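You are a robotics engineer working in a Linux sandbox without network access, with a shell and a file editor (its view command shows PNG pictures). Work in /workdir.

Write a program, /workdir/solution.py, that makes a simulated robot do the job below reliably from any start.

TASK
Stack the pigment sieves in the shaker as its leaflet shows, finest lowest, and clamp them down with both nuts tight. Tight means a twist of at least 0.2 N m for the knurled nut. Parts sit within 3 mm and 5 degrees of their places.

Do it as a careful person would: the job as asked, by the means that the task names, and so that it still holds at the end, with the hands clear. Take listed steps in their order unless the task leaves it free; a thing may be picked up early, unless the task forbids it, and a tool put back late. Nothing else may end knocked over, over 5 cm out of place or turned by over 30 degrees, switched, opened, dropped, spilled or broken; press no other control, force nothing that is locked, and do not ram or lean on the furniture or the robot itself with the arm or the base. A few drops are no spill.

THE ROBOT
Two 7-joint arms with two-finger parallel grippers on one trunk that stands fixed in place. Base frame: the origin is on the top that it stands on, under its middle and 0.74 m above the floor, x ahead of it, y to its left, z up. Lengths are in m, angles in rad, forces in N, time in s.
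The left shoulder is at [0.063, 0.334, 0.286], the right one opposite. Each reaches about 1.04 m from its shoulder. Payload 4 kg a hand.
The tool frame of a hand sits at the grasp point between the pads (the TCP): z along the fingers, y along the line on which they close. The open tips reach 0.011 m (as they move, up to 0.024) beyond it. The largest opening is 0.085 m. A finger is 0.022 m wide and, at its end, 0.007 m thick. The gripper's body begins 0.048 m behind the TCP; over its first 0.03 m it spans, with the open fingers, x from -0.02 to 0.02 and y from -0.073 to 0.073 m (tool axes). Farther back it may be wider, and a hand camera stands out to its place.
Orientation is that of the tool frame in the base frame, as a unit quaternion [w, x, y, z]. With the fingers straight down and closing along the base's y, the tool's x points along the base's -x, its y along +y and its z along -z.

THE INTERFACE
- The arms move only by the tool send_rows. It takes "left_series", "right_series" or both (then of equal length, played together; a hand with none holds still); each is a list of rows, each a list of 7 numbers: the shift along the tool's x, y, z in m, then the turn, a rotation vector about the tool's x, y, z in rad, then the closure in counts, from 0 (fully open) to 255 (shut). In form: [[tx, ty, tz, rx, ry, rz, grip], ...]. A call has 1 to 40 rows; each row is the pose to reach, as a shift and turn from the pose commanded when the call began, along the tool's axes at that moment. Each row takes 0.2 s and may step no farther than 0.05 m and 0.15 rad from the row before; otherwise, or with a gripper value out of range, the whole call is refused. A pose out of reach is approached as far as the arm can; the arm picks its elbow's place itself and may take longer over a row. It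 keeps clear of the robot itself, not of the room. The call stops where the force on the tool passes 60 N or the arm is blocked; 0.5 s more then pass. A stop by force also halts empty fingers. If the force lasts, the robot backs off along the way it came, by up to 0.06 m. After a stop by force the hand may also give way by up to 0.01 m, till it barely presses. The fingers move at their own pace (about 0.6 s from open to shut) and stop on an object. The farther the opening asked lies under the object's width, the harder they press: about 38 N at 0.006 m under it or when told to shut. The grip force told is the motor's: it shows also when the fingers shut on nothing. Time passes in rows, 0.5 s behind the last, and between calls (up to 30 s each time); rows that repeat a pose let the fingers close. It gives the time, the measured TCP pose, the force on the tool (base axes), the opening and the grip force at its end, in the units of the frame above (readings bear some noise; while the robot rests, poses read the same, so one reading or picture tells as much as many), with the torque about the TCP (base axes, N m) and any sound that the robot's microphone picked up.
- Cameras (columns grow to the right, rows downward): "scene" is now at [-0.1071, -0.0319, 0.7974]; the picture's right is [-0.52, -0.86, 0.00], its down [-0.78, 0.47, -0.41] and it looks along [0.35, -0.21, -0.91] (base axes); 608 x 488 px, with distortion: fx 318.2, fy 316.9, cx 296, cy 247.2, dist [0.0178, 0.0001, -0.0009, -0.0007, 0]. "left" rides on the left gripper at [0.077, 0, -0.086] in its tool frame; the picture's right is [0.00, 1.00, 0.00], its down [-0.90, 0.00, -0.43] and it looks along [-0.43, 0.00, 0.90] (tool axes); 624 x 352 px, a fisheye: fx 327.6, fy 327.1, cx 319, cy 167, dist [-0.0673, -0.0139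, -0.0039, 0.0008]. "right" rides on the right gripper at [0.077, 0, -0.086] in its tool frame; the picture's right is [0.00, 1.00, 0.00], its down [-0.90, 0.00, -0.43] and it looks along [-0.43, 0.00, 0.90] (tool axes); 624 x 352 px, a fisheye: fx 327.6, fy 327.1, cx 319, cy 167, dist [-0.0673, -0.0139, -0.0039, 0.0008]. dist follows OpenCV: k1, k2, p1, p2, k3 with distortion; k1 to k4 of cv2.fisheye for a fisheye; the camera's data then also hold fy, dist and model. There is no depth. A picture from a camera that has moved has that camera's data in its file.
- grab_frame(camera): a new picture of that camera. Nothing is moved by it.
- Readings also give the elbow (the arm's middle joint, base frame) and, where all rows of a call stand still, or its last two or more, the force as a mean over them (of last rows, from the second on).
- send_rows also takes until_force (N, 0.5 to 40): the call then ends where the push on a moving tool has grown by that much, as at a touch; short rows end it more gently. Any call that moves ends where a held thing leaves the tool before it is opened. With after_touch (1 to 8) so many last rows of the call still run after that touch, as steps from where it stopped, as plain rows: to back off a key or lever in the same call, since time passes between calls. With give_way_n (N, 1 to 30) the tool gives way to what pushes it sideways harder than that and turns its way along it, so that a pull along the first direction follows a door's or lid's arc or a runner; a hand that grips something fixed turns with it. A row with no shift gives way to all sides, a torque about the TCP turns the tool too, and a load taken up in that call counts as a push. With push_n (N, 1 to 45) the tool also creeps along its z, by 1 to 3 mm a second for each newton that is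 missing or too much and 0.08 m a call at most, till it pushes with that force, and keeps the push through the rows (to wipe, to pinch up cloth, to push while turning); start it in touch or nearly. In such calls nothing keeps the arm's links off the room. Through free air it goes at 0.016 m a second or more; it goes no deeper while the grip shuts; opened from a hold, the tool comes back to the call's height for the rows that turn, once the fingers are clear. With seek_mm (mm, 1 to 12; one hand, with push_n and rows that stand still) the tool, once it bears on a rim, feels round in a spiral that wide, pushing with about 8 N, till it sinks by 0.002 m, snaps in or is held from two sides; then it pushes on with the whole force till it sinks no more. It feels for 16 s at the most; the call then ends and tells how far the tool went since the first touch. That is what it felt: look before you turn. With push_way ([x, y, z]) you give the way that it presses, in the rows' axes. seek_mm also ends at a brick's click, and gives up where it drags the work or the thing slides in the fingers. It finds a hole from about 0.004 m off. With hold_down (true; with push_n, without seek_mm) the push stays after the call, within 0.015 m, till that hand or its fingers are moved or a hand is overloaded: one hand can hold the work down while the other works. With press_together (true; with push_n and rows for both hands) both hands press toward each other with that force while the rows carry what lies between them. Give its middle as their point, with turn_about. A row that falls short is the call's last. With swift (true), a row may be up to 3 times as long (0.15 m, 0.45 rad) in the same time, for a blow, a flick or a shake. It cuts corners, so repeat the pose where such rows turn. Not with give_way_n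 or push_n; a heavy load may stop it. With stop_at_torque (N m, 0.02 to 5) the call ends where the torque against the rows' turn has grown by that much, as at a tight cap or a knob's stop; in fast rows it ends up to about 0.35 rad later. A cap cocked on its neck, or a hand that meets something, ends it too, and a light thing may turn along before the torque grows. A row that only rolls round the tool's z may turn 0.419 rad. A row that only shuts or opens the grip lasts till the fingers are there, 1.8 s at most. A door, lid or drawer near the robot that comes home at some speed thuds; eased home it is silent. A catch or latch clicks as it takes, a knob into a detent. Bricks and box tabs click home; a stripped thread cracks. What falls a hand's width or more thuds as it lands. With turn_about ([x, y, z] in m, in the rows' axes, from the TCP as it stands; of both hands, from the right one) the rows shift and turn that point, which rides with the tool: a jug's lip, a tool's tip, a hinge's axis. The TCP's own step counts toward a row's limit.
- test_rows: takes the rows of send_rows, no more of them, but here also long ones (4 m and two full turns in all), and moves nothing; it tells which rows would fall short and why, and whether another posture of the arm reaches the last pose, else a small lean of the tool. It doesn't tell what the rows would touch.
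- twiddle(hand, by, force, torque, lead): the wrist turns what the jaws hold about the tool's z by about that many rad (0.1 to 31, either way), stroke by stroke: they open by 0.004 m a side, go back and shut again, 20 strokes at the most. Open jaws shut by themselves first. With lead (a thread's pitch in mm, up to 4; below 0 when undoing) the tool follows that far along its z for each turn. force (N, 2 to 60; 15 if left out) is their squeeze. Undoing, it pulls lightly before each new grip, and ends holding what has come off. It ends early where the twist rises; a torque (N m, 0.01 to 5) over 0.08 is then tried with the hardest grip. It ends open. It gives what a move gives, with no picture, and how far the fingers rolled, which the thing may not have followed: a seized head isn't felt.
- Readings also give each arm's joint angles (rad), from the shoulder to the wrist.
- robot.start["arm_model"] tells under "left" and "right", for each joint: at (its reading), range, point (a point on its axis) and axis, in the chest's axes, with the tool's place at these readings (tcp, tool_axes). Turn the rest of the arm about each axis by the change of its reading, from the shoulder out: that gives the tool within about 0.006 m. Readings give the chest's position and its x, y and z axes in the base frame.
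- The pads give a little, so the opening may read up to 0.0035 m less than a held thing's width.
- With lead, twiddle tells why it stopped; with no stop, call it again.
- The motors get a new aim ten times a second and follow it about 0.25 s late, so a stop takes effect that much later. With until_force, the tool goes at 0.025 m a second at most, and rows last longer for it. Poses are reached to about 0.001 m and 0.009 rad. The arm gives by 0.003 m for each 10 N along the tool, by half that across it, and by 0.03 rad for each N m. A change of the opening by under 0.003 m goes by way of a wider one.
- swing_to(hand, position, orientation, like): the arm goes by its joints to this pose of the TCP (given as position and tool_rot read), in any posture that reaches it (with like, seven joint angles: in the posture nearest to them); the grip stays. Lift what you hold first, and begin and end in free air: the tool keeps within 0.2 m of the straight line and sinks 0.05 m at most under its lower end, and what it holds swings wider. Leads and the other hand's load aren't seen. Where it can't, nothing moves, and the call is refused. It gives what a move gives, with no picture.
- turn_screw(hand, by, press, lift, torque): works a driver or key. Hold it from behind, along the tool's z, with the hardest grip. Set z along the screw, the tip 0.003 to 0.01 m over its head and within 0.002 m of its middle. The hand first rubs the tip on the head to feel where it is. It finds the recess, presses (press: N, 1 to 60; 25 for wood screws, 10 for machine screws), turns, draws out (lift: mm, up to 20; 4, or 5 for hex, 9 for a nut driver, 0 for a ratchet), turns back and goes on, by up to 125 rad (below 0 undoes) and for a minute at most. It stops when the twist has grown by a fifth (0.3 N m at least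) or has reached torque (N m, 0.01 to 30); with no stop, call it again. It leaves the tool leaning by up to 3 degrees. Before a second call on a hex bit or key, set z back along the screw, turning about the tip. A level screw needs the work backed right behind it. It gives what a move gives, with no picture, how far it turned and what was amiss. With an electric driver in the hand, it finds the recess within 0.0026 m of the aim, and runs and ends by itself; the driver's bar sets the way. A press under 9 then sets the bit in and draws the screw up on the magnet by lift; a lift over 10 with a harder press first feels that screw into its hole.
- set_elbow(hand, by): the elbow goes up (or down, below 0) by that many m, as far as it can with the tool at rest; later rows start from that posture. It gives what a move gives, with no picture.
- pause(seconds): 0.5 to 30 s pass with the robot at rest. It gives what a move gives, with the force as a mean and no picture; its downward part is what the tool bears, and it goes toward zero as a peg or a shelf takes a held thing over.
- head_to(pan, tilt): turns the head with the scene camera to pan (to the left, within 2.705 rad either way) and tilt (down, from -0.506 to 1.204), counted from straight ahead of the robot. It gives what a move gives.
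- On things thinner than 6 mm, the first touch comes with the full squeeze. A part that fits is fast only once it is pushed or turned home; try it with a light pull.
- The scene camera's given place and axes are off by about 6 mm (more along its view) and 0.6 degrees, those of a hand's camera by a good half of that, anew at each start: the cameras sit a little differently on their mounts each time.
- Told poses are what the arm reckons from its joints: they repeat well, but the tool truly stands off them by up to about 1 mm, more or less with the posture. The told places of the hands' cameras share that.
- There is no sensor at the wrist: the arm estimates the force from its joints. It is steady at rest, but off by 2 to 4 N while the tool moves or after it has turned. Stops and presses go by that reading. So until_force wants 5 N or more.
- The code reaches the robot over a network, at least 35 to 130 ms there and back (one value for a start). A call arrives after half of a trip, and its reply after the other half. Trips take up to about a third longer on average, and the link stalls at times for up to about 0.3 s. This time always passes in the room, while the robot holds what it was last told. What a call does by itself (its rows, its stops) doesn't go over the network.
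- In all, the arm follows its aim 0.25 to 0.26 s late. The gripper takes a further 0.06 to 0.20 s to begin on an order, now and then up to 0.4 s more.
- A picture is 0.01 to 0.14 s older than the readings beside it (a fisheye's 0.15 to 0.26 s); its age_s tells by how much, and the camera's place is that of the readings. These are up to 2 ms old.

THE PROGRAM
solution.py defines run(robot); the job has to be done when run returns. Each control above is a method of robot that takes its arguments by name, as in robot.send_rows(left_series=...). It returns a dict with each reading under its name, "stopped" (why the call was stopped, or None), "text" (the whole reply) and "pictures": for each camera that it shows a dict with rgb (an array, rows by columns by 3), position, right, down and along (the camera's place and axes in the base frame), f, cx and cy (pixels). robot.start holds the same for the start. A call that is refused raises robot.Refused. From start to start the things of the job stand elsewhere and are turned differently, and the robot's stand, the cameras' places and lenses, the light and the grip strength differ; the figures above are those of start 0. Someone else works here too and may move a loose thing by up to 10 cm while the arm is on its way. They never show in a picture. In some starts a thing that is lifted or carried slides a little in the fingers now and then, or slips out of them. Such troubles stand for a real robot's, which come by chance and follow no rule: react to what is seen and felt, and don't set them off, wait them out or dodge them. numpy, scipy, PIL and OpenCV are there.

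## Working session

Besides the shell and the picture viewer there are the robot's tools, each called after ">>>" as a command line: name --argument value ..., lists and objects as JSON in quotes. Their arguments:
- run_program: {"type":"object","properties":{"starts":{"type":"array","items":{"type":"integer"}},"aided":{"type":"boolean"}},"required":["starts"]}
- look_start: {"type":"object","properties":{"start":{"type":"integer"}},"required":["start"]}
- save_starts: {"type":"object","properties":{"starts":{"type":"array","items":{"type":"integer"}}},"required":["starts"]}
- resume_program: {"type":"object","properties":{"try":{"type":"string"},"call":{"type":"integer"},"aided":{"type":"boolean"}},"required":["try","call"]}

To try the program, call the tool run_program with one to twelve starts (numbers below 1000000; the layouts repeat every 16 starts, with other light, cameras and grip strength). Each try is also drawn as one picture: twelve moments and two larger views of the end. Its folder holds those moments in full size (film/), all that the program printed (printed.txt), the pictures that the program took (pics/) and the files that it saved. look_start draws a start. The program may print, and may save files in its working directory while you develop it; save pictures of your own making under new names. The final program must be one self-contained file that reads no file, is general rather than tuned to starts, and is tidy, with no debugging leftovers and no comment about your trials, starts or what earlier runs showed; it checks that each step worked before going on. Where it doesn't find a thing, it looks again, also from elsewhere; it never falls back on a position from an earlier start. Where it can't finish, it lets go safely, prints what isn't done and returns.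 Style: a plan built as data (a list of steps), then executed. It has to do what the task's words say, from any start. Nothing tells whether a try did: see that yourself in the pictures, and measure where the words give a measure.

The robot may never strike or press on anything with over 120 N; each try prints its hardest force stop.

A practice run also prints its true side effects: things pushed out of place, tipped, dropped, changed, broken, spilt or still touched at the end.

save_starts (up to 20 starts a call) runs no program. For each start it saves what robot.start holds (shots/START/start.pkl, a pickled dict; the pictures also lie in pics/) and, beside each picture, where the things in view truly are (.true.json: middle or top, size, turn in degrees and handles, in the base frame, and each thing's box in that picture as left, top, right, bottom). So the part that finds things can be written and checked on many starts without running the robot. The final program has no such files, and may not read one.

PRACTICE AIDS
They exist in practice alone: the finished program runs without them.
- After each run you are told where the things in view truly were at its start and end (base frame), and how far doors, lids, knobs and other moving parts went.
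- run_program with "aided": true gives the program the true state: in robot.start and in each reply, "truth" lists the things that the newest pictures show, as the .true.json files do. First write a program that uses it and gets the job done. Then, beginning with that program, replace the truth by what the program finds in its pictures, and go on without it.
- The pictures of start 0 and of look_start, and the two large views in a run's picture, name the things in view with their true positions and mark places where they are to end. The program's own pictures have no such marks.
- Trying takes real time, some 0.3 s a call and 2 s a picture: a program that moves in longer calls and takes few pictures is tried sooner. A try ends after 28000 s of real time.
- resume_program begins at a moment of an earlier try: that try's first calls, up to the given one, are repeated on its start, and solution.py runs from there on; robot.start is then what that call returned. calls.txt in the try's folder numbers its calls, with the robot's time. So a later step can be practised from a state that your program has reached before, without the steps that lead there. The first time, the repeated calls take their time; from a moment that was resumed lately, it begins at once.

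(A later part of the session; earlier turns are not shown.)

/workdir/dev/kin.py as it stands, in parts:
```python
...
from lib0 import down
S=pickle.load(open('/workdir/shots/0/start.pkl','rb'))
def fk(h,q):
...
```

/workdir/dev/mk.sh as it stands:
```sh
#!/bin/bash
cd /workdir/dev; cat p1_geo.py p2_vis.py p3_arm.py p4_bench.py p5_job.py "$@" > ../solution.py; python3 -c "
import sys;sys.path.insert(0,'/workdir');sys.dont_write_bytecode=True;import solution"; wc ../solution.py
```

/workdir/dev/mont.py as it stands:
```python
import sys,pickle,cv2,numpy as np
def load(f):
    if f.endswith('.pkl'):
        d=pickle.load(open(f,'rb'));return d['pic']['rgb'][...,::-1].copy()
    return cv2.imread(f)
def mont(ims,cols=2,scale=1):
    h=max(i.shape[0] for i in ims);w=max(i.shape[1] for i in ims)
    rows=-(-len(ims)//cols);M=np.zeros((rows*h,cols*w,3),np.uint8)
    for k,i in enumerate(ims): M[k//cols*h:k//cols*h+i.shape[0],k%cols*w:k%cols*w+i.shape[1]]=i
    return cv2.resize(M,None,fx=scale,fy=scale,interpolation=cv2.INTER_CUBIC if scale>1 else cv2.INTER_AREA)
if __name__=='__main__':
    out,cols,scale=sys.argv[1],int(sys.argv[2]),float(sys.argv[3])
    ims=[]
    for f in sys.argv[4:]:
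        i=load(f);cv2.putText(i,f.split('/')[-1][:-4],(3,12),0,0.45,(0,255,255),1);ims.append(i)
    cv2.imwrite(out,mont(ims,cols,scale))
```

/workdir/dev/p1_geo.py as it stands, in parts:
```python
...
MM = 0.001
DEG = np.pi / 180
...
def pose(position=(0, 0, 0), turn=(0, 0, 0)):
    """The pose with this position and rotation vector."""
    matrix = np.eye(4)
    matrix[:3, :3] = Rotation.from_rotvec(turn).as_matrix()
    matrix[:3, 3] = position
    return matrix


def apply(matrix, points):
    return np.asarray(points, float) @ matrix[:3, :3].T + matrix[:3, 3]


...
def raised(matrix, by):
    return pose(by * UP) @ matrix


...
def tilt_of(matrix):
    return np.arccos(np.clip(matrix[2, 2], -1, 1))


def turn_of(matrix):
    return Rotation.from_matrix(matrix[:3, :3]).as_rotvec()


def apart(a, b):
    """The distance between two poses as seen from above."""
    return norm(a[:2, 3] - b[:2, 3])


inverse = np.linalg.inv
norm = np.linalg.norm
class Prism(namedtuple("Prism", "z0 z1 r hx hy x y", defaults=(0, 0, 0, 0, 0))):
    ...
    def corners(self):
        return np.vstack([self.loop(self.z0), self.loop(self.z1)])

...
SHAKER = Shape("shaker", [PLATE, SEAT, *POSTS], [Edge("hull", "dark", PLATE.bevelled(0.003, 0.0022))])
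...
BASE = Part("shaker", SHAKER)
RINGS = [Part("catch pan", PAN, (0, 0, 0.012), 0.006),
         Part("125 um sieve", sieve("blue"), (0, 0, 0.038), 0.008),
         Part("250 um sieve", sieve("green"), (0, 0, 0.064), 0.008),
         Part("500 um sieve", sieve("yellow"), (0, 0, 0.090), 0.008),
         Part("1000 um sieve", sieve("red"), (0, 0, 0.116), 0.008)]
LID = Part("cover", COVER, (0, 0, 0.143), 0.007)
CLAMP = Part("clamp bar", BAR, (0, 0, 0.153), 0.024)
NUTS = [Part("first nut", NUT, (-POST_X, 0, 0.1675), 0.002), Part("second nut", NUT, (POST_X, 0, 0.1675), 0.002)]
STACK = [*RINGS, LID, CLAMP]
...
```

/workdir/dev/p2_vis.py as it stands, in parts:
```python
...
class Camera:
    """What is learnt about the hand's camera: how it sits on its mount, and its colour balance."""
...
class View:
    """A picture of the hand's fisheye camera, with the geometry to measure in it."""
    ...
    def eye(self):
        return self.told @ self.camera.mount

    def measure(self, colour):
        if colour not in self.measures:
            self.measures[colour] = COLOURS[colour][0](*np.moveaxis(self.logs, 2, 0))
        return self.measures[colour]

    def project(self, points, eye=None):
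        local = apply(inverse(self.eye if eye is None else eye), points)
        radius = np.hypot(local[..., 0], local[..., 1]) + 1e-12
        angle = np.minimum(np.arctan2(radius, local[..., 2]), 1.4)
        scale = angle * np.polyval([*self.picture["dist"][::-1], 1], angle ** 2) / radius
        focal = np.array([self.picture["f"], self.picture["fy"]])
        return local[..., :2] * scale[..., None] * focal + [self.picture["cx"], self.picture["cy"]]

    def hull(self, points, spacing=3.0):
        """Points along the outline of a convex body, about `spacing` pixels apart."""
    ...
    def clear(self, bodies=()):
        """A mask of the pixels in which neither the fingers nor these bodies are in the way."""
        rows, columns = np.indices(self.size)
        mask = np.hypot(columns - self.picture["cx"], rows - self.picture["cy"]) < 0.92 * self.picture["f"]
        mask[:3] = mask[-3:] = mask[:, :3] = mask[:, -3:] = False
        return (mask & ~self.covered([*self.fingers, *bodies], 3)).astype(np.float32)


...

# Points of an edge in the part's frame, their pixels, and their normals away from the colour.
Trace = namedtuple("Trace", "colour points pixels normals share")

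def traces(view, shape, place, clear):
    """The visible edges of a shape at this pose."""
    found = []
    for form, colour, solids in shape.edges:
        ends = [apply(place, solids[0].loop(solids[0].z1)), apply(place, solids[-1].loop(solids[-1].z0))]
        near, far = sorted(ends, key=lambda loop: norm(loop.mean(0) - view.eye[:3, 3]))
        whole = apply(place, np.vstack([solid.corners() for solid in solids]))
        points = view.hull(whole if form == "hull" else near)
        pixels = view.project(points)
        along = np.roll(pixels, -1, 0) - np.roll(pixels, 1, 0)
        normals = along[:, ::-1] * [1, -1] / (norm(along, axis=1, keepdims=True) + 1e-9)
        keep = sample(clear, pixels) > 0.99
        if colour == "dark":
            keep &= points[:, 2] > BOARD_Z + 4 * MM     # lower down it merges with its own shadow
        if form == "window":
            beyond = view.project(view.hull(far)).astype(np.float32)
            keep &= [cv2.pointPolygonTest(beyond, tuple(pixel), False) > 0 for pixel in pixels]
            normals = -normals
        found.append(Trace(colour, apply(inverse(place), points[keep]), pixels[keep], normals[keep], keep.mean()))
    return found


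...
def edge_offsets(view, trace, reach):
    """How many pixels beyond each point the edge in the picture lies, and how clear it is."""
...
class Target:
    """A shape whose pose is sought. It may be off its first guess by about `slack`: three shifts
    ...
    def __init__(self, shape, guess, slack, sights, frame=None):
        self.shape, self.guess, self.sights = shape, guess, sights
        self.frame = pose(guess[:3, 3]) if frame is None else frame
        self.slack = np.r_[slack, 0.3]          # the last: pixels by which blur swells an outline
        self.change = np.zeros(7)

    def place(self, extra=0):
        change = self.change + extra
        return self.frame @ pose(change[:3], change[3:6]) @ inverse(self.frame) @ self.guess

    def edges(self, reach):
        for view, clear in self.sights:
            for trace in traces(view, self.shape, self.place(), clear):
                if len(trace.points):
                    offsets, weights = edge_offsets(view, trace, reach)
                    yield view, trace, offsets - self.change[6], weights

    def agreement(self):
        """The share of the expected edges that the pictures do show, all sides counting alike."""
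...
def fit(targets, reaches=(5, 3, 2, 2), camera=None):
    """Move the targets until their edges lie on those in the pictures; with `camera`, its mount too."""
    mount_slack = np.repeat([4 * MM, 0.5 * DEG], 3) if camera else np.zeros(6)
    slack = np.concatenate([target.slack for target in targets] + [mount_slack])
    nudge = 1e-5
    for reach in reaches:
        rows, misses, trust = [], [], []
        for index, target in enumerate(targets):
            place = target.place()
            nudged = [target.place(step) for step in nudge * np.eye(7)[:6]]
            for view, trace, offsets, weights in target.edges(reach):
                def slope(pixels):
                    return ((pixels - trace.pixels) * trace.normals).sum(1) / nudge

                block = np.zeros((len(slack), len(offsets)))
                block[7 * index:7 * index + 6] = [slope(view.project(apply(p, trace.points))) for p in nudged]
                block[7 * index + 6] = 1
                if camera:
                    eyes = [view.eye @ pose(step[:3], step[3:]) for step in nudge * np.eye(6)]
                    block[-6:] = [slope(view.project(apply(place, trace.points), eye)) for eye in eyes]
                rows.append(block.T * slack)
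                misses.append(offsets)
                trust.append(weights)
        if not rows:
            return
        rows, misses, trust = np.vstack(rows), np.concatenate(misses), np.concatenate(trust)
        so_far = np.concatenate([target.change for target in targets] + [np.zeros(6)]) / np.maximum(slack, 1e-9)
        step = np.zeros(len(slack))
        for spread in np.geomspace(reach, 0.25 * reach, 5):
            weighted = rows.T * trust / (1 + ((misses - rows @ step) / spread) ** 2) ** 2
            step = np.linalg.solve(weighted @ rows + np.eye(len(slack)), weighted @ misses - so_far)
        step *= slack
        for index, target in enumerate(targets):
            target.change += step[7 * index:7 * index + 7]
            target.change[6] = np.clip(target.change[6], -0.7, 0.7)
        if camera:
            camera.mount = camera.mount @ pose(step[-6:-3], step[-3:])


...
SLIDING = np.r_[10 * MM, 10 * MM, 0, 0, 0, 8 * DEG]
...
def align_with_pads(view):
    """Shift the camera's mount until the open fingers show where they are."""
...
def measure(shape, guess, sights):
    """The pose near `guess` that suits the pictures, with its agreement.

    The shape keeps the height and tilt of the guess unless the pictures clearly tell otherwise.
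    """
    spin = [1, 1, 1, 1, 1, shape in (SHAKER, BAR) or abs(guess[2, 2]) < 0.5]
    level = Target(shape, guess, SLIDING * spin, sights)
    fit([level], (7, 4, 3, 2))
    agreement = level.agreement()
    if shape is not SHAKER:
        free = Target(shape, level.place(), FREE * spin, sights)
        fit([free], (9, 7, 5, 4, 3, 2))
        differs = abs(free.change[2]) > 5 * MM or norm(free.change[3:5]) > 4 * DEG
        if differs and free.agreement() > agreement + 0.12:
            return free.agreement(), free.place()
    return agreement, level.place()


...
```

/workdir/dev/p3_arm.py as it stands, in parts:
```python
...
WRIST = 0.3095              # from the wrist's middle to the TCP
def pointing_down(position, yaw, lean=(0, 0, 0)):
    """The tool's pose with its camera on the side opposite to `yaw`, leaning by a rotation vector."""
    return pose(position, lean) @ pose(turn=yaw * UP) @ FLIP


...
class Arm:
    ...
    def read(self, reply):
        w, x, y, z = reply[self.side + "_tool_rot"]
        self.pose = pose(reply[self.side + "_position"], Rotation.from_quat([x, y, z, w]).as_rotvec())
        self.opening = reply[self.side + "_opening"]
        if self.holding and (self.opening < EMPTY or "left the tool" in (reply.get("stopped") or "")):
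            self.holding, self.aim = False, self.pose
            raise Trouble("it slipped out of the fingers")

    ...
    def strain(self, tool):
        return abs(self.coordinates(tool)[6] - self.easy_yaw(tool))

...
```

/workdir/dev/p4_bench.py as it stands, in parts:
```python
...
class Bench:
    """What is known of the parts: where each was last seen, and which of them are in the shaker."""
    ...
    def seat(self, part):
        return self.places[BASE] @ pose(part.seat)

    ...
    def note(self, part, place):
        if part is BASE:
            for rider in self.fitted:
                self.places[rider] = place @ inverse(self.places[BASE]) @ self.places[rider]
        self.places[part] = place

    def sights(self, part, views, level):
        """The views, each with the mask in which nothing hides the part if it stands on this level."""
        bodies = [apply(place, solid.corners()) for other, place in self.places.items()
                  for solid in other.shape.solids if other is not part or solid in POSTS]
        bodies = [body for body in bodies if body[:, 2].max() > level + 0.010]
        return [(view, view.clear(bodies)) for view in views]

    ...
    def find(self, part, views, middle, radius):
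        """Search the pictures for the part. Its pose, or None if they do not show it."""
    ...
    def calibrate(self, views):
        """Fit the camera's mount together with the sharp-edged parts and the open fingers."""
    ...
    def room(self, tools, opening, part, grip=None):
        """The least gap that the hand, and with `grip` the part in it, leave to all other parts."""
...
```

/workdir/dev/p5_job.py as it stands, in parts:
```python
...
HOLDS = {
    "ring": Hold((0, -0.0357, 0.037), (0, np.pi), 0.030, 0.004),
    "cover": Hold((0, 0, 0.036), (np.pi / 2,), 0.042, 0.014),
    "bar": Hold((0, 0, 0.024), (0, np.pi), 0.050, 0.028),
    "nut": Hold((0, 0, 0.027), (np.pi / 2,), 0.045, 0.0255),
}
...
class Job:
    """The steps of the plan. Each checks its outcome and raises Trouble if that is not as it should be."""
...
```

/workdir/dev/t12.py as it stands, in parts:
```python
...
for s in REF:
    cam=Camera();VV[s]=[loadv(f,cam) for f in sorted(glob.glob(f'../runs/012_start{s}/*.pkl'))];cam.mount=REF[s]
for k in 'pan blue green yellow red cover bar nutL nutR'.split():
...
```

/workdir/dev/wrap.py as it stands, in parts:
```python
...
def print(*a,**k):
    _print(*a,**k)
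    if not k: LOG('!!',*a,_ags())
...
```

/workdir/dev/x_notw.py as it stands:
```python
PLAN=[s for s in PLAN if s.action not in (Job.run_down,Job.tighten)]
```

```bash
cd /workdir/dev && grep -v -E "pause|send_" ../runs/013_start58/log.txt | cut -c1-200 | head -50; cat > vt.py <<'E'
exec(''.join(open('/workdir/dev/'+f).read() for f in 'p1_geo.py p2_vis.py p3_arm.py p4_bench.py p5_job.py'.split()))
import pickle,glob,time,sys
from mont import mont
np.set_printoptions(precision=2,suppress=True,linewidth=200)
def loadv(f,cam):
    d=pickle.load(open(f,'rb'));H=np.eye(4);H[:3,:3]=d['R'];H[:3,3]=d['p']
    v=View(d['pic'],H,min(.085,d.get('opening',.085)),cam);v.truth=d.get('truth');v.name=f.split('/')[-1][:-4];v.opening=d.get('opening',.085);return v
def runcam(R):
    c=Camera();c.mount,c.gains=pickle.load(open(R+'/cam.cal','rb'));return c
def draw(view,items=(),S=2,clear=None,box=None,bodies=()):
    im=cv2.resize(view.picture['rgb'][...,::-1],None,fx=S,fy=S,interpolation=cv2.INTER_CUBIC)
    P=lambda p:tuple(np.round((p+.5)*S-.5).astype(int).tolist())
    for b in bodies: cv2.polylines(im,[np.round((view.project(view.hull(b))+.5)*S-.5).astype(np.int32)],True,(255,0,255),1)
    for it in items:
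        sh,pl=it[:2]
        for t in traces(view,sh,pl,it[2] if len(it)>2 else view.clear()):
            if not len(t.points): continue
            o,w=edge_offsets(view,t,3)
            for p,oo,ww in zip(t.pixels,o,w): cv2.circle(im,P(p),0 if S<3 else 1,(0,255,0) if ww>.5 and abs(oo)<1.3 else (255,0,255),-1)
    if box: im=im[box[1]*S:box[3]*S,box[0]*S:box[2]*S].copy()
    cv2.putText(im,getattr(view,'name',''),(3,12),0,.45,(0,255,255),1)
    return im
PT=dict(zip('base pan blue green yellow red cover bar nutR nutL'.split(),[BASE,*STACK,*NUTS]));SH={k:p.shape for k,p in PT.items()}
XY=dict(pan=[.206,-.085],blue=[.321,-.575],green=[.261,-.19],yellow=[.241,-.475],red=[.336,-.09],cover=[0.201,-0.575],bar=[.416,-.33],nutL=[.391,-.186],nutR=[.391,-.474],base=[.271,-.33])
T0={k:pose([*XY[k],.019 if k=='bar' else .009],[0,0,np.pi/2]) for k in XY}
def bodies(k,T): return [apply(T,s.corners()) for s in SH[k].solids]
def mv(M): return np.r_[M[:3,3],turn_of(M)]*1000
def fakejob():
    class R: start=pickle.load(open('/workdir/shots/0/start.pkl','rb'))
    j=Job(R);j.bench.places={PT[k]:T0[k] for k in PT};return j
E
cat > t14.py <<'E'
from vt import *
j=fakejob();a=j.arm;b=j.bench;print(a.shoulder*1000)
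for yaw in (0,np.pi):
    h=pointing_down(HOLDS['ring'].point,yaw)
    for by in (0,.03,.06):
        T=raised(b.seat(RINGS[0])@h,by);print(T[:3,3]*1000,norm(apply(T,[0,0,-WRIST])-a.shoulder),a.strain(T)/DEG,b.room([T],.03,RINGS[0]))
E
python3 t14.py
```

```text
#4 t=23.8 swing [] p=[360.0,-335.7,300.1] F=[-2.9,0.4,-0.8] op=85.1 q=[0.07,-0.0,0.1,1.89,0.0,1.26,0.02]  
#8 PIC
  find shaker [271.5,-330.6,9.0]y89.8t0.0 []
#10 PIC
#13 PIC basket[321,-778,35]y0t0
#16 PIC
#19 PIC tube[211,98,45]y90t0 yoke[116,122,16]y90t0
#22 PIC
  confirm shaker True [271.4,-330.1,9.0]y90.0t0.0 (a=1.00 d=[-0.1,0.5,0,0,0,0.2])
  confirm shaker True [271.4,-329.3,9.0]y89.9t0.0 (a=1.00 d=[0,0.8,0,0,0,-0.1])
  find 1000 um sieve [335.6,-89.6,9.0]y-0.3t0.0 [0.28, 0.32, 0.84]
  find 500 um sieve [241.7,-475.1,9.0]y-1.2t0.0 [0.27, 0.31, 0.75, 0.84]
  find 250 um sieve [262.7,-191.5,8.9]y1.0t4.7 [0.73, 0.79, 0.8, 0.81]
  find 125 um sieve [321.2,-575.4,9.0]y0.2t0.0 [0.85]
  find catch pan [202.0,-574.5,-14.8]y0.0t1.3 [0.5, 0.9, 0.97, 0.98]
  find cover [202.2,-574.5,9.6]y0.0t1.5 [0.69, 0.9, 0.97, 0.98]
  find clamp bar [415.5,-330.1,19.0]y90.0t0.0 [0.44, 0.45, 0.49, 0.9]
  find first nut [390.8,-186.3,9.0]y0.1t0.0 [0.83, 0.95, 0.96, 0.99]
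  find second nut [391.1,-473.4,9.0]y0.0t0.0 [0.65, 0.77, 0.95, 0.99]
  confirm shaker True [271.3,-330.1,9.0]y89.9t0.0 (a=1.00 d=[-0.1,-0.7,0,0,0,-0.0])
  confirm 1000 um sieve True [335.8,-89.4,9.0]y-0.3t0.0 (a=0.84 d=[0.2,0.2,0,0,0,0.0])
  confirm 500 um sieve True [241.3,-475.3,9.0]y-1.2t0.0 (a=0.70 d=[-0.4,-0.2,0,0,0,0.0])
  confirm 250 um sieve True [262.6,-191.3,8.9]y1.0t4.7 (a=0.83 d=[-0.1,0.2,0,0,0,0.0])
  confirm 125 um sieve True [320.8,-576.0,9.0]y0.2t0.0 (a=0.83 d=[-0.4,-0.6,0,0,0,0.0])
  confirm catch pan False [202.0,-574.5,-14.8]y0.0t1.3 (a=0.00 d=[0,0,0,0,0,0.0])
  confirm cover False [202.2,-574.5,9.6]y0.0t1.5 (a=0.00 d=[0,0,0,0,0,0.0])
  confirm clamp bar True [415.7,-330.3,19.0]y90.0t0.0 (a=0.93 d=[0.2,-0.2,0,0,0,-0.0])
  confirm first nut True [391.1,-186.4,9.0]y0.1t0.0 (a=0.99 d=[0.3,-0.1,0,0,0,0.0]) (a=0.99 d=[0.5,-0.7,-0.7,-4.7,-2.6,0.0])
  confirm second nut True [391.0,-474.0,9.0]y0.0t0.0 (a=0.99 d=[-0.1,-0.6,0,0,0,0.0]) (a=1.00 d=[1.0,0.8,0,3.4,-4.2,0.0])
  front catch pan [202.0,-574.5,-14.8]y89.9t1.3
  front 125 um sieve [320.8,-576.0,9.0]y111.9t0.0
  front 250 um sieve [262.6,-191.3,8.9]y76.8t4.7
  front 500 um sieve [241.3,-475.3,9.0]y102.9t0.0
  front 1000 um sieve [335.8,-89.4,9.0]y69.9t0.0
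  front cover [202.2,-574.5,9.6]y89.9t1.5
  front first nut [391.0,-474.0,9.0]y89.9t0.0
  front second nut [391.1,-186.4,9.0]y89.9t0.0
!! Could not fit the catch pan: there is no room to grasp the catch pan. 
!! Could not fit the catch pan: there is no room to grasp the catch pan. 
!! Could not fit the catch pan: there is no room to grasp the catch pan. 
!! Could not fit the catch pan: there is no room to grasp the catch pan. 
!! Could not fit the catch pan: there is no room to grasp the catch pan. 
!! Not done: fit the catch pan; fit the 125 um sieve; fit the 250 um sieve; fit the 500 um sieve; fit the 1000 um sieve; fit the cover; fit the clamp bar; set the first nut on its post; set the second
[  57.5 -334.5  285.6]
[ 306.7 -330.    58. ] 0.2623518629627013 91.0345224256418 0.007821429032058853
[ 306.7 -330.    88. ] 0.27320779637484727 91.0345224256418 0.010708564307045549
[ 306.7 -330.   118. ] 0.28680394000083054 91.0345224256418 0.015713794879599556
[ 306.7 -330.    58. ] 0.2623518629627013 88.96547757435822 0.007821429032058853
[ 306.7 -330.    88. ] 0.27320779637484727 88.96547757435822 0.010708564307045604
[ 306.7 -330.   118. ] 0.28680394000083054 88.96547757435822 0.015713794879599594
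```

```bash
cd /workdir/dev && python3 - <<'E'
v=open('p2_vis.py').read()
v=v.replace('''# Points of an edge in the part's frame, their pixels, and their normals away from the colour.
Trace = namedtuple("Trace", "colour points pixels normals share")''','''# The visible share of an edge: points in the part's frame, their pixels, and their normals away from the colour.
Trace = namedtuple("Trace", "number colour points pixels normals share")''')
v=v.replace('for form, colour, solids in shape.edges:','for number, (form, colour, solids) in enumerate(shape.edges):')
v=v.replace('''        found.append(Trace(colour, apply(inverse(place), points[keep]), pixels[keep], normals[keep], keep.mean()))''','''        points = apply(inverse(place), points)
        found.append(Trace(number, colour, points[keep], pixels[keep], normals[keep], keep.mean()))''')
v=v.replace('''        self.slack = np.r_[slack, 0.3]          # the last: pixels by which blur swells an outline
        self.change = np.zeros(7)''','''        self.slack = np.r_[slack, 0.3, 0.3]     # the last two: pixels by which blur swells each edge
        self.change = np.zeros(8)''')
v=v.replace('offsets - self.change[6], weights','offsets - self.change[6 + trace.number], weights')
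v=v.replace('np.eye(7)[:6]','np.eye(8)[:6]').replace('block[7 * index:7 * index + 6]','block[8 * index:8 * index + 6]').replace('block[7 * index + 6] = 1','block[8 * index + 6 + trace.number] = 1')
v=v.replace('step[7 * index:7 * index + 7]','step[8 * index:8 * index + 8]').replace('target.change[6] = np.clip(target.change[6], -0.7, 0.7)','target.change[6:] = np.clip(target.change[6:], -1.2, 1.2)')
v=v.replace('''    if shape is not SHAKER:
        free =''','''    if shape is not SHAKER and agreement < 0.88:
        free =''')
v=v.replace('''        if differs and free.agreement() > agreement + 0.12:''','''        if free.agreement() > agreement + 0.12 and differs and free.change[2] > -6 * MM:''').replace('differs = abs(free.change[2]) > 5 * MM','differs = free.change[2] > 4 * MM')
open('p2_vis.py','w').write(v)
E
cat > t15.py <<'E'
from vt import *
for R,idx in [('013_start58',range(6))]+[(f'012_start{s}',(0,1,2,3,6)) for s in (4,19,27,39,43,60)]:
    F=sorted(glob.glob(f'../runs/{R}/*.pkl'));cam=Camera();V=[loadv(F[i],cam) for i in idx];align_with_pads(V[0]);b=Bench();t=time.time()
    b.note(BASE,b.find(BASE,V[:1],V[0].hand[:3,3],.35));b.calibrate(V)
    for p in [*RINGS[::-1], LID, CLAMP, *NUTS]: b.note(p,b.find(p,V,b.places[BASE][:3,3],.42))
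    b.calibrate(V);o=''
    for k,p in PT.items():
        P=b.places[p];T=min((T0[j] for j in T0 if j[:3]==k[:3]),key=lambda T:apart(T,P));a,_=measure(p.shape,P,b.sights(p,V,P[2,3]))
        o+=f' {k} {apart(P,T)*1000:.1f}/{a:.2f}'+(f' TILT{tilt_of(P)/DEG:.0f}' if tilt_of(P)>.01 else '')
    print(R[-4:],f'{time.time()-t:.0f}s',o)
E
python3 t15.py
```

```text
rt58 28s  base 0.3/1.00 pan 1.3/0.91 blue 1.3/0.87 green 0.2/0.89 yellow 0.2/0.85 red 0.4/0.85 cover 0.5/0.99 bar 0.3/0.94 nutR 0.2/0.99 nutL 0.1/0.98
art4 24s  base 0.6/1.00 pan 2.0/0.92 blue 1.3/0.88 green 0.5/0.89 yellow 0.4/0.85 red 0.5/0.87 cover 0.4/0.98 bar 0.8/0.96 nutR 0.7/1.00 nutL 0.3/0.99
rt19 25s  base 0.7/1.00 pan 2.2/0.89 blue 1.7/0.89 green 0.7/0.89 yellow 0.8/0.88 red 1.1/0.84 cover 0.7/0.97 bar 0.7/0.97 nutR 1.0/0.98 nutL 0.8/0.95
rt27 24s  base 0.8/1.00 pan 2.1/0.90 blue 1.9/0.92 green 0.6/0.95 yellow 0.7/0.91 red 0.7/0.87 cover 0.9/0.98 bar 0.8/0.97 nutR 0.9/1.00 nutL 0.9/1.00
rt39 25s  base 0.3/1.00 pan 1.4/0.92 blue 1.2/0.86 green 0.2/0.86 yellow 1.4/0.73 TILT3 red 0.4/0.84 cover 0.2/0.98 bar 0.5/0.93 nutR 0.1/0.99 nutL 0.2/0.98
rt43 20s  base 0.7/1.00 pan 1.1/0.91 blue 0.7/0.92 green 0.6/0.89 yellow 0.8/0.88 red 0.9/0.85 cover 1.0/0.99 bar 1.4/0.87 nutR 1.4/0.99 nutL 1.1/0.96
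rt60 22s  base 0.4/1.00 pan 0.6/0.92 blue 1.0/0.93 green 0.2/0.95 yellow 0.2/0.85 red 0.5/0.85 cover 0.2/0.99 bar 0.4/0.99 nutR 0.2/1.00 nutL 0.3/0.99
```

```bash
cd /workdir/dev && ./mk.sh x_notw.py wrap.py
```

```text
 1191  6688 57131 ../solution.py
```

>>> run_program --starts '[58]' --aided true

```text
start 58: the program ran to its end; ended at 399 s after 216 calls; force stops 0; side effects: none; picture: runs/014_start58/film.png
truly, at the start (base frame, m): catch pan middle [0.206, -0.085, 0.026], turned 90.0 degrees; test sieve middle [0.321, -0.575, 0.026], turned 112.0 degrees; test sieve middle [0.261, -0.19, 0.026], turned 77.0 degrees; test sieve middle [0.241, -0.475, 0.026], turned 103.0 degrees; test sieve middle [0.336, -0.09, 0.026], turned 68.0 degrees; sieve cover middle [0.201, -0.575, 0.026], turned 90.0 degrees; clamp bar middle [0.416, -0.33, 0.023], turned 90.0 degrees; knurled nut middle [0.391, -0.474, 0.017], turned -90.0 degrees; knurled nut middle [0.391, -0.186, 0.017], turned -90.0 degrees; sieve shaker base middle [0.271, -0.33, 0.094], turned 90.0 degrees; sieve board middle [0.301, -0.33, 0.01], turned 90.0 degrees; painting t-shirt middle [0.312, -0.774, 0.038], its own corners (two of the hem, then the upper outer ends) [[0.32, -0.854, 0.006], [0.308, -0.782, 0.005], [0.41, -0.725, 0.005], [0.236, -0.829, 0.005]], the middle of its top edge [0.336, -0.687, 0.012], 20% lying open; basket middle [0.321, -0.778, 0.035], turned 0.0 degrees; empty paint tube middle [0.211, 0.098, 0.045], turned 90.0 degrees; brass nozzle middle [0.211, 0.158, 0.029], turned 90.0 degrees
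truly, at the end (base frame, m): catch pan middle [0.269, -0.331, 0.038], turned 89.0 degrees; test sieve middle [0.27, -0.331, 0.064], turned 89.0 degrees; test sieve middle [0.27, -0.331, 0.09], turned 89.0 degrees; test sieve middle [0.269, -0.33, 0.116], turned 89.0 degrees; test sieve middle [0.269, -0.331, 0.142], turned 88.0 degrees; sieve cover middle [0.269, -0.331, 0.169], turned 89.0 degrees; clamp bar middle [0.27, -0.33, 0.166], turned -91.0 degrees; knurled nut middle [0.27, -0.39, 0.184], turned -91.0 degrees; knurled nut middle [0.271, -0.27, 0.184], turned -93.0 degrees; sieve shaker base middle [0.27, -0.33, 0.094], turned 90.0 degrees; sieve board middle [0.301, -0.33, 0.01], turned 90.0 degrees; brass nozzle middle [0.211, 0.158, 0.029], turned 90.0 degrees; brass screw cap middle [0.206, 0.44, 0.008], turned -90.0 degrees; palm knob middle [0.211, 0.51, 0.012], turned -90.0 degrees
The sieves are stacked and clamped.
```

```bash
cd /workdir/dev; cat > lg.sh <<'E'
#!/bin/bash
# compact log: lg.sh DIR
sed -E 's/ q=\[[^]]*\]//; s/stopped in row ([0-9]+) \(right hand\): the force on the tool changed.*/TOUCH\1/; s/stopped in row [0-9]+ \(right hand\): //; s/; the commanded.*//; s/ send_//; s/-0,/0,/g;s/,-?0.0\]/]/g;s/,0,0,0\]/]/g' /workdir/runs/$1/log.txt
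E
./lg.sh 014_start58 | grep -E "grasp|grip|confirm|TOUCH|sank|!!|\[4, 6" | tail -n +13 | cut -c1-170
```

```text
== grasp catch pan [0.0,0.0]y0.0t0.0 [0.0,-35.7,37.0]y-0.0t180.0
  confirm catch pan True [206.3,-84.3,9.0]y90.0t0.0 (a=1.00 d=[-0.7,1.4])
#29 t=86.2 [4, 6] p=[242.0,-84.0,45.7] F=[1.3,-1.7,-0.5] op=30.0  
  grip [-0.0,-35.7,37.0]y-0.0t180.0 (a=0.94 d=[0.1,0.2,-0.4,-0.3,0]) (a=0.91 d=[0,0.2,-0.1,0,0])
  grip [-0.0,-35.7,37.0]y-0.0t180.0 (a=1.00 d=[0.5,0.4,-0.9,-0.2,0.1]) (a=0.98 d=[0,0])
  confirm shaker True [271.6,-330.0,9.0]y90.1t0.0 (a=1.00 d=[0.5,0.1,0,0,0,0.1])
#38 t=99.6 [4, 6] p=[306.8,-330.4,66.4] F=[-1.9,-0.5,-2.8] op=4.2  
#39 t=101.5 [8, 6] p=[306.9,-330.4,57.7] F=[1.3,1.2,2.7] op=4.2  TOUCH7
  confirm shaker True [271.5,-330.0,9.0]y90.0t0.0 (a=1.00 d=[-0.1,0.1,0,0,0,-0.1])
  confirm catch pan True [271.9,-330.4,21.0]y90.0t0.0 (a=1.00 d=[0.3,-0.5])
== grasp 125 um sieve [0.0,0.0]y0.0t0.0 [0.0,-35.7,37.0]y180.0t180.0
  confirm 125 um sieve True [321.3,-575.0,9.0]y111.0t0.0 (a=0.81 d=[0.7,1.5]) (a=0.92 d=[0.8,-1.2,1.6,-2.4,-1.2])
  grip [-0.0,35.7,37.0]y180.0t180.0 (a=0.98 d=[-0.5,0.2,1.2,-0.4,0.6]) (a=0.90 d=[0,0.2,0.6,0,0])
  grip [-0.0,35.7,37.0]y180.0t180.0 (a=0.87 d=[-0.7,0.6,1.6,-0.4,-0.1]) (a=0.89 d=[0,0.1,0.1,0,0])
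  confirm shaker True [271.4,-329.7,9.0]y90.0t0.0 (a=1.00 d=[-0.2,0.3])
#60 t=136.4 [4, 6] p=[307.0,-330.1,94.7] F=[-0.6,0.6,-2.1] op=4.2  
#61 t=138.7 [9, 6] p=[307.4,-329.6,83.4] F=[0.1,-1.7,1.2] op=4.2  TOUCH8
  confirm shaker True [271.2,-329.8,9.0]y90.0t0.0 (a=1.00 d=[-0.1,-0.1])
  confirm 125 um sieve True [269.7,-329.5,47.0]y90.0t0.0 (a=0.80 d=[-1.6,0.3]) (a=0.86 d=[-0.2,0.2,0.1,0.2,0.5])
== grasp 250 um sieve [0.0,0.0]y0.0t0.0 [0.0,-35.7,37.0]y-0.0t180.0
  confirm 250 um sieve True [261.0,-189.8,9.0]y77.0t0.0 (a=0.75 d=[0.2,0.1]) (a=0.94 d=[-0.2,-0.2,-2.0,1.5,-1.2])
#73 t=160.0 [4, 6] p=[296.8,-197.8,46.6] F=[-0.5,-0.2,0.6] op=30.0  
  grip [-0.0,-35.7,37.0]y-0.0t180.0 (a=0.97 d=[-0.5,-0.3,0.6,-0.4,0.2]) (a=0.96 d=[0,0.1,-0.1,0,0])
  grip [-0.0,-35.7,37.0]y-0.0t180.0 (a=0.84 d=[0.3,0.2,-1.4,-1.2,0.7]) (a=0.74 d=[0,0.3,0.1,0,0])
  confirm shaker True [271.2,-330.2,9.0]y90.0t0.0 (a=1.00 d=[0,-0.4,0,0,0,-0.1])
#82 t=173.3 [4, 6] p=[307.7,-330.3,120.8] F=[0.9,0.4,-0.7] op=4.2  
#83 t=174.6 [9, 6] p=[307.6,-329.8,118.8] F=[-0.8,-1.9,1.1] op=4.2  TOUCH3
#84 t=178.1 [4, 6, 3, [-0.0014204190236116819, -0.004241251169095168, 0.9999899970491296]] p=[308.4,-331.1,110.8] F=[-2.3,1.0,0.5] op=4.2  it sank and bears again, or is 
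  confirm shaker True [271.1,-330.1,9.0]y90.0t0.0 (a=1.00 d=[-0.2,0.1])
  confirm 250 um sieve True [271.4,-331.0,73.0]y90.0t0.0 (a=0.67 d=[0.3,-0.9]) (a=0.88 d=[-0.3,0,-1.5,1.6,-1.0])
== grasp 500 um sieve [0.0,0.0]y0.0t0.0 [0.0,-35.7,37.0]y180.0t180.0
  confirm 500 um sieve True [241.0,-474.7,9.0]y103.0t0.0 (a=0.83 d=[0.1,0.6]) (a=0.90 d=[0.6,-0.8,0.7,-1.7,-1.3])
#95 t=198.6 [4, 6] p=[275.6,-466.6,45.7] F=[-0.7,-1.7,0.8] op=30.0  
  grip [-0.0,35.7,37.0]y180.0t180.0 (a=0.99 d=[-0.3,0.2,0.9,-0.5,-0.2]) (a=0.99 d=[0,0,-0.1,0,0])
  grip [-0.0,35.7,37.0]y180.0t180.0 (a=0.85 d=[0.8,-0.5,-1.5,0.4,0.1]) (a=0.84 d=[0,-0.1,-0.4,0,0])
  confirm shaker True [271.2,-329.9,9.0]y90.0t0.0 (a=1.00 d=[0.1,0.2,0,0,0,0.1])
#104 t=213.0 [4, 6] p=[306.6,-329.8,147.2] F=[1.6,1.6,0.6] op=4.2  
#105 t=215.3 [9, 6] p=[306.7,-329.7,135.9] F=[1.5,-0.2,0.5] op=4.2  TOUCH9
  confirm shaker True [271.5,-330.0,9.0]y90.0t0.0 (a=1.00 d=[0.3,-0.1])
  confirm 500 um sieve True [271.3,-329.5,99.0]y90.0t0.0 (a=0.79 d=[-0.2,0.4]) (a=0.83 d=[-0.2,-0.8,-0.3,-1.4,0.4])
== grasp 1000 um sieve [0.0,0.0]y0.0t0.0 [0.0,-35.7,37.0]y-0.0t180.0
  confirm 1000 um sieve True [335.8,-89.7,9.0]y70.0t0.0 (a=0.75 d=[-0.3,0]) (a=0.93 d=[0,0.2,-0.9,1.4,-1.3])
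  grip [-0.0,-35.7,37.0]y-0.0t180.0 (a=0.94 d=[-0.5,-0.4,0.4,-0.8,0.2]) (a=0.93 d=[0,0])
  grip [-0.0,-35.7,37.0]y-0.0t180.0 (a=0.90 d=[0.6,0.3,-1.7,-1.0,0.8]) (a=0.84 d=[0,0.2,0.2,0,0])
  confirm shaker True [271.0,-330.3,9.0]y89.9t0.0 (a=1.00 d=[-0.5,-0.4,0,0,0,-0.1])
#125 t=249.2 [4, 6] p=[306.6,-330.4,172.8] F=[0.5,1.8,-0.9] op=4.2  
#126 t=251.5 [9, 6] p=[306.9,-330.2,161.8] F=[0.3,-0.4,1.7] op=4.2  TOUCH9
  confirm shaker True [271.3,-330.3,9.0]y89.9t0.0 (a=1.00 d=[0.3,0])
  confirm 1000 um sieve True [270.6,-330.5,125.0]y89.9t0.0 (a=0.82 d=[-0.6,-0.2]) (a=0.91 d=[0,-0.1,-1.4,1.1,-1.0])
== grasp cover [0.0,0.0]y0.0t0.0 [0.0,0.0,36.0]y-90.0t180.0
  confirm cover True [200.9,-575.5,9.0]y90.0t0.0 (a=1.00 d=[-0.5,-0.5])
  grip [-0.0,-0.0,36.0]y-90.0t180.0 (a=0.95 d=[1.0,0.3,-1.5,1.1,-0.6]) (a=0.93 d=[0,0.4,0.1,0,0])
  grip [0.0,0.0,38.6]y-90.0t180.0 (a=0.70 d=[1.1,0.3,-2.5,1.6,-1.9]) (a=0.51 d=[0,0.4,2.1,0,0])
  confirm shaker True [271.0,-330.3,9.0]y90.1t0.0 (a=1.00 d=[-0.2,0.1,0,0,0,0.2])
#146 t=285.6 [4, 6] p=[270.6,-330.6,200.7] F=[0.4,0.2,0.4] op=14.1  
#147 t=288.3 [9, 6] p=[270.7,-330.5,187.7] F=[-1.0,1.2,0.2] op=14.1  TOUCH9
  confirm shaker True [271.6,-330.2,9.0]y90.1t0.0 (a=1.00 d=[0.6,0.1,0,0,0,-0.1])
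  confirm cover True [271.1,-330.6,152.0]y90.1t0.0 (a=1.00 d=[-0.5,-0.5])
== grasp clamp bar [0.0,0.0]y180.0t0.0 [0.0,0.0,24.0]y180.0t180.0
  confirm clamp bar True [416.1,-330.0,19.0]y90.0t0.0 (a=0.97 d=[0.3,0.2])
  grip [0.5,-0.1,24.1]y-179.9t179.7 (a=0.97 d=[0.5,0,-0.2,0.3,-0.1]) (a=0.76 d=[0,-0.1,-0.2,0,0,0.1])
  grip [1.8,-0.0,24.3]y-180.0t179.0 (a=0.93 d=[1.5,0,0.1,0,-0.9]) (a=0.73 d=[0,0.1,0.6,0,0])
  confirm shaker True [271.3,-329.8,9.0]y90.0t0.0 (a=1.00 d=[-0.3,0.4,0,0,0,-0.1])
#168 t=326.8 [4, 6] p=[270.9,-327.9,213.1] F=[0.7,1.3,-1.0] op=28.1  
#169 t=330.8 [17, 6] p=[271.5,-328.2,186.4] F=[-1.2,-0.1,2.1] op=28.1  TOUCH16
  confirm shaker True [271.3,-329.8,9.0]y90.0t0.0 (a=1.00 d=[0,-0.1,0,0,0,0.1])
  confirm clamp bar True [271.5,-330.8,162.0]y90.0t0.0 (a=0.71 d=[0.1,-1.0]) (a=0.91 d=[0.1,0.2,-0.6,1.8,-0.7,0.1])
== grasp first nut [0.0,0.0]y0.0t0.0 [0.0,0.0,27.0]y-90.0t180.0
  confirm first nut True [391.2,-473.6,9.0]y90.0t0.0 (a=1.00 d=[0.1,0.4])
  grip [-0.0,-0.0,27.0]y-90.0t180.0 (a=0.96 d=[-0.6,0.1,0.8,-0.7,1.7]) (a=0.93 d=[0,-0.3])
  grip [-0.0,-0.0,27.0]y-90.0t180.0 (a=0.77 d=[3.7,0.1,-4.2,-0.2,0.5]) (a=0.72 d=[0,-0.1,-0.5,0,0])
  confirm shaker True [270.4,-329.7,9.0]y89.7t0.0 (a=1.00 d=[-1.0,0.1,0,0,0,-0.3])
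#189 t=361.6 [4, 6] p=[270.2,-390.1,208.7] F=[1.5,-0.4,-0.5] op=25.8  
#190 t=363.4 [6, 6] p=[270.1,-390.0,202.5] F=[-1.0,0.6,-0.2] op=25.5  TOUCH6
  confirm shaker True [269.7,-329.9,9.0]y89.3t0.0 (a=1.00 d=[-0.6,-0.1,0,0,0,-0.4])
  confirm first nut True [270.7,-390.1,176.5]y89.3t0.0 (a=0.90 d=[1.7,-0.3])
== grasp second nut [0.0,0.0]y0.0t0.0 [0.0,0.0,27.0]y-90.0t180.0
  confirm second nut True [391.0,-185.4,9.0]y90.0t0.0 (a=1.00 d=[-0.1,0.5])
  grip [-0.0,-0.0,27.0]y-90.0t180.0 (a=0.96 d=[0,0,-0.1,-0.2,2.1]) (a=1.00 d=[0,-0.1,0.1,0,0])
  grip [-0.0,-0.0,27.0]y-90.0t180.0 (a=0.75 d=[4.7,0.2,-5.6,-0.7,2.4]) (a=0.78 d=[0,0,-0.3,0,0])
  confirm shaker True [269.2,-329.9,9.0]y89.8t0.0 (a=1.00 d=[-0.6,-0.1,0,0,0,0.5])
#210 t=392.4 [4, 6] p=[268.9,-269.8,208.2] F=[0.1,1.4,-0.6] op=25.5  
#211 t=393.9 [6, 6] p=[270.2,-270.1,203.9] F=[-1.1,-1.1,0.3] op=25.5  TOUCH4
  confirm shaker True [268.9,-329.8,9.0]y89.7t0.0 (a=1.00 d=[-0.3,0.2,0,0,0,-0.1])
  confirm second nut True [271.3,-270.1,176.5]y89.7t0.0 (a=0.89 d=[2.1,-0.4])
!! The sieves are stacked and clamped. 
```

```bash
cd /workdir/dev && ./lg.sh 014_start58 | grep -E "^#(15[4-9]|16|17[0-3])" | grep -v pause | cut -c1-150; cat > t16.py <<'E'
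from vt import *
R='../runs/014_start58';cam=runcam(R);ims=[]
j=fakejob();b=j.bench
for p in STACK: b.places[p]=b.seat(p)
for n,k in ((187,'base'),(173,'base'),(166,'bar'),(144,'cover')):
    v=loadv(f'{R}/{n:03d}.pkl',cam);p=PT[k]
    P=T0[k] if k=='base' else v.hand@inverse(pointing_down(HOLDS[k].point,HOLDS[k].yaws[0]))
    t=Target(p.shape,P,SLIDING*(k=='base'),b.sights(p,[v],P[2,3]));fit([t]);print(t.change*1000)
    ims.append(draw(v,[(p.shape,t.place(),t.sights[0][1])],3,box=(130,0,430,352 if k=='bar' else 300)))
cv2.imwrite('../v/a.png',mont(ims,2,.8))
E
python3 t16.py
```

```text
#16 PIC
#155 PIC
#156 t=302.4 [9, 9] p=[416.5,-329.7,77.5] F=[0.8,0.0] op=49.8  
#157 t=304.4 [7, 8] p=[416.3,-329.3,51.5] F=[0.1,-0.2,-0.1] op=49.8  
#158 t=306.0 [5, 6] p=[416.4,-330.5,43.0] F=[0.7,-0.1,1.0] op=49.8  
#159 t=307.3 [1] p=[416.3,-330.5,43.0] F=[0.6,-0.1,0.9] op=28.1  
#160 t=308.5 [3] p=[416.0,-330.4,91.7] F=[0.5,0.2,-1.9] op=28.1  
#162 PIC bar[416,-330,71]y90t0
#163 t=318.9 [40] p=[382.4,-329.6,91.0] F=[-0.6,-0.6,0.5] op=28.1  
#164 t=322.7 [16] p=[272.1,-329.1,231.9] F=[0.8,0.3,-1.0] op=28.1  
#166 PIC bar[272,-330,212]y-90t0
#167 t=325.4 [3, 8] p=[271.7,-327.0,220.4] F=[-1.6,-1.7,1.3] op=28.1  
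#168 t=326.8 [4, 6] p=[270.9,-327.9,213.1] F=[0.7,1.3,-1.0] op=28.1  
#169 t=330.8 [17, 6] p=[271.5,-328.2,186.4] F=[-1.2,-0.1,2.1] op=28.1  TOUCH16
#170 t=332.0 [1] p=[271.6,-328.2,186.4] F=[-1.2,-0.1,1.4] op=49.8  
#171 t=333.2 [3] p=[271.4,-328.0,236.6] F=[-0.5,-1.1,-1.5] op=49.8  
#173 PIC bar[271,-329,166]y-90t0
[  -0.6     0.26    0.      0.      0.     -4.85 -175.77    0.  ]
[   0.33    0.17    0.      0.      0.      0.8  -383.44    0.  ]
[   0.      0.      0.      0.      0.      0.   -500.86    0.  ]
[  0.     0.     0.     0.     0.     0.   172.54   0.  ]
```

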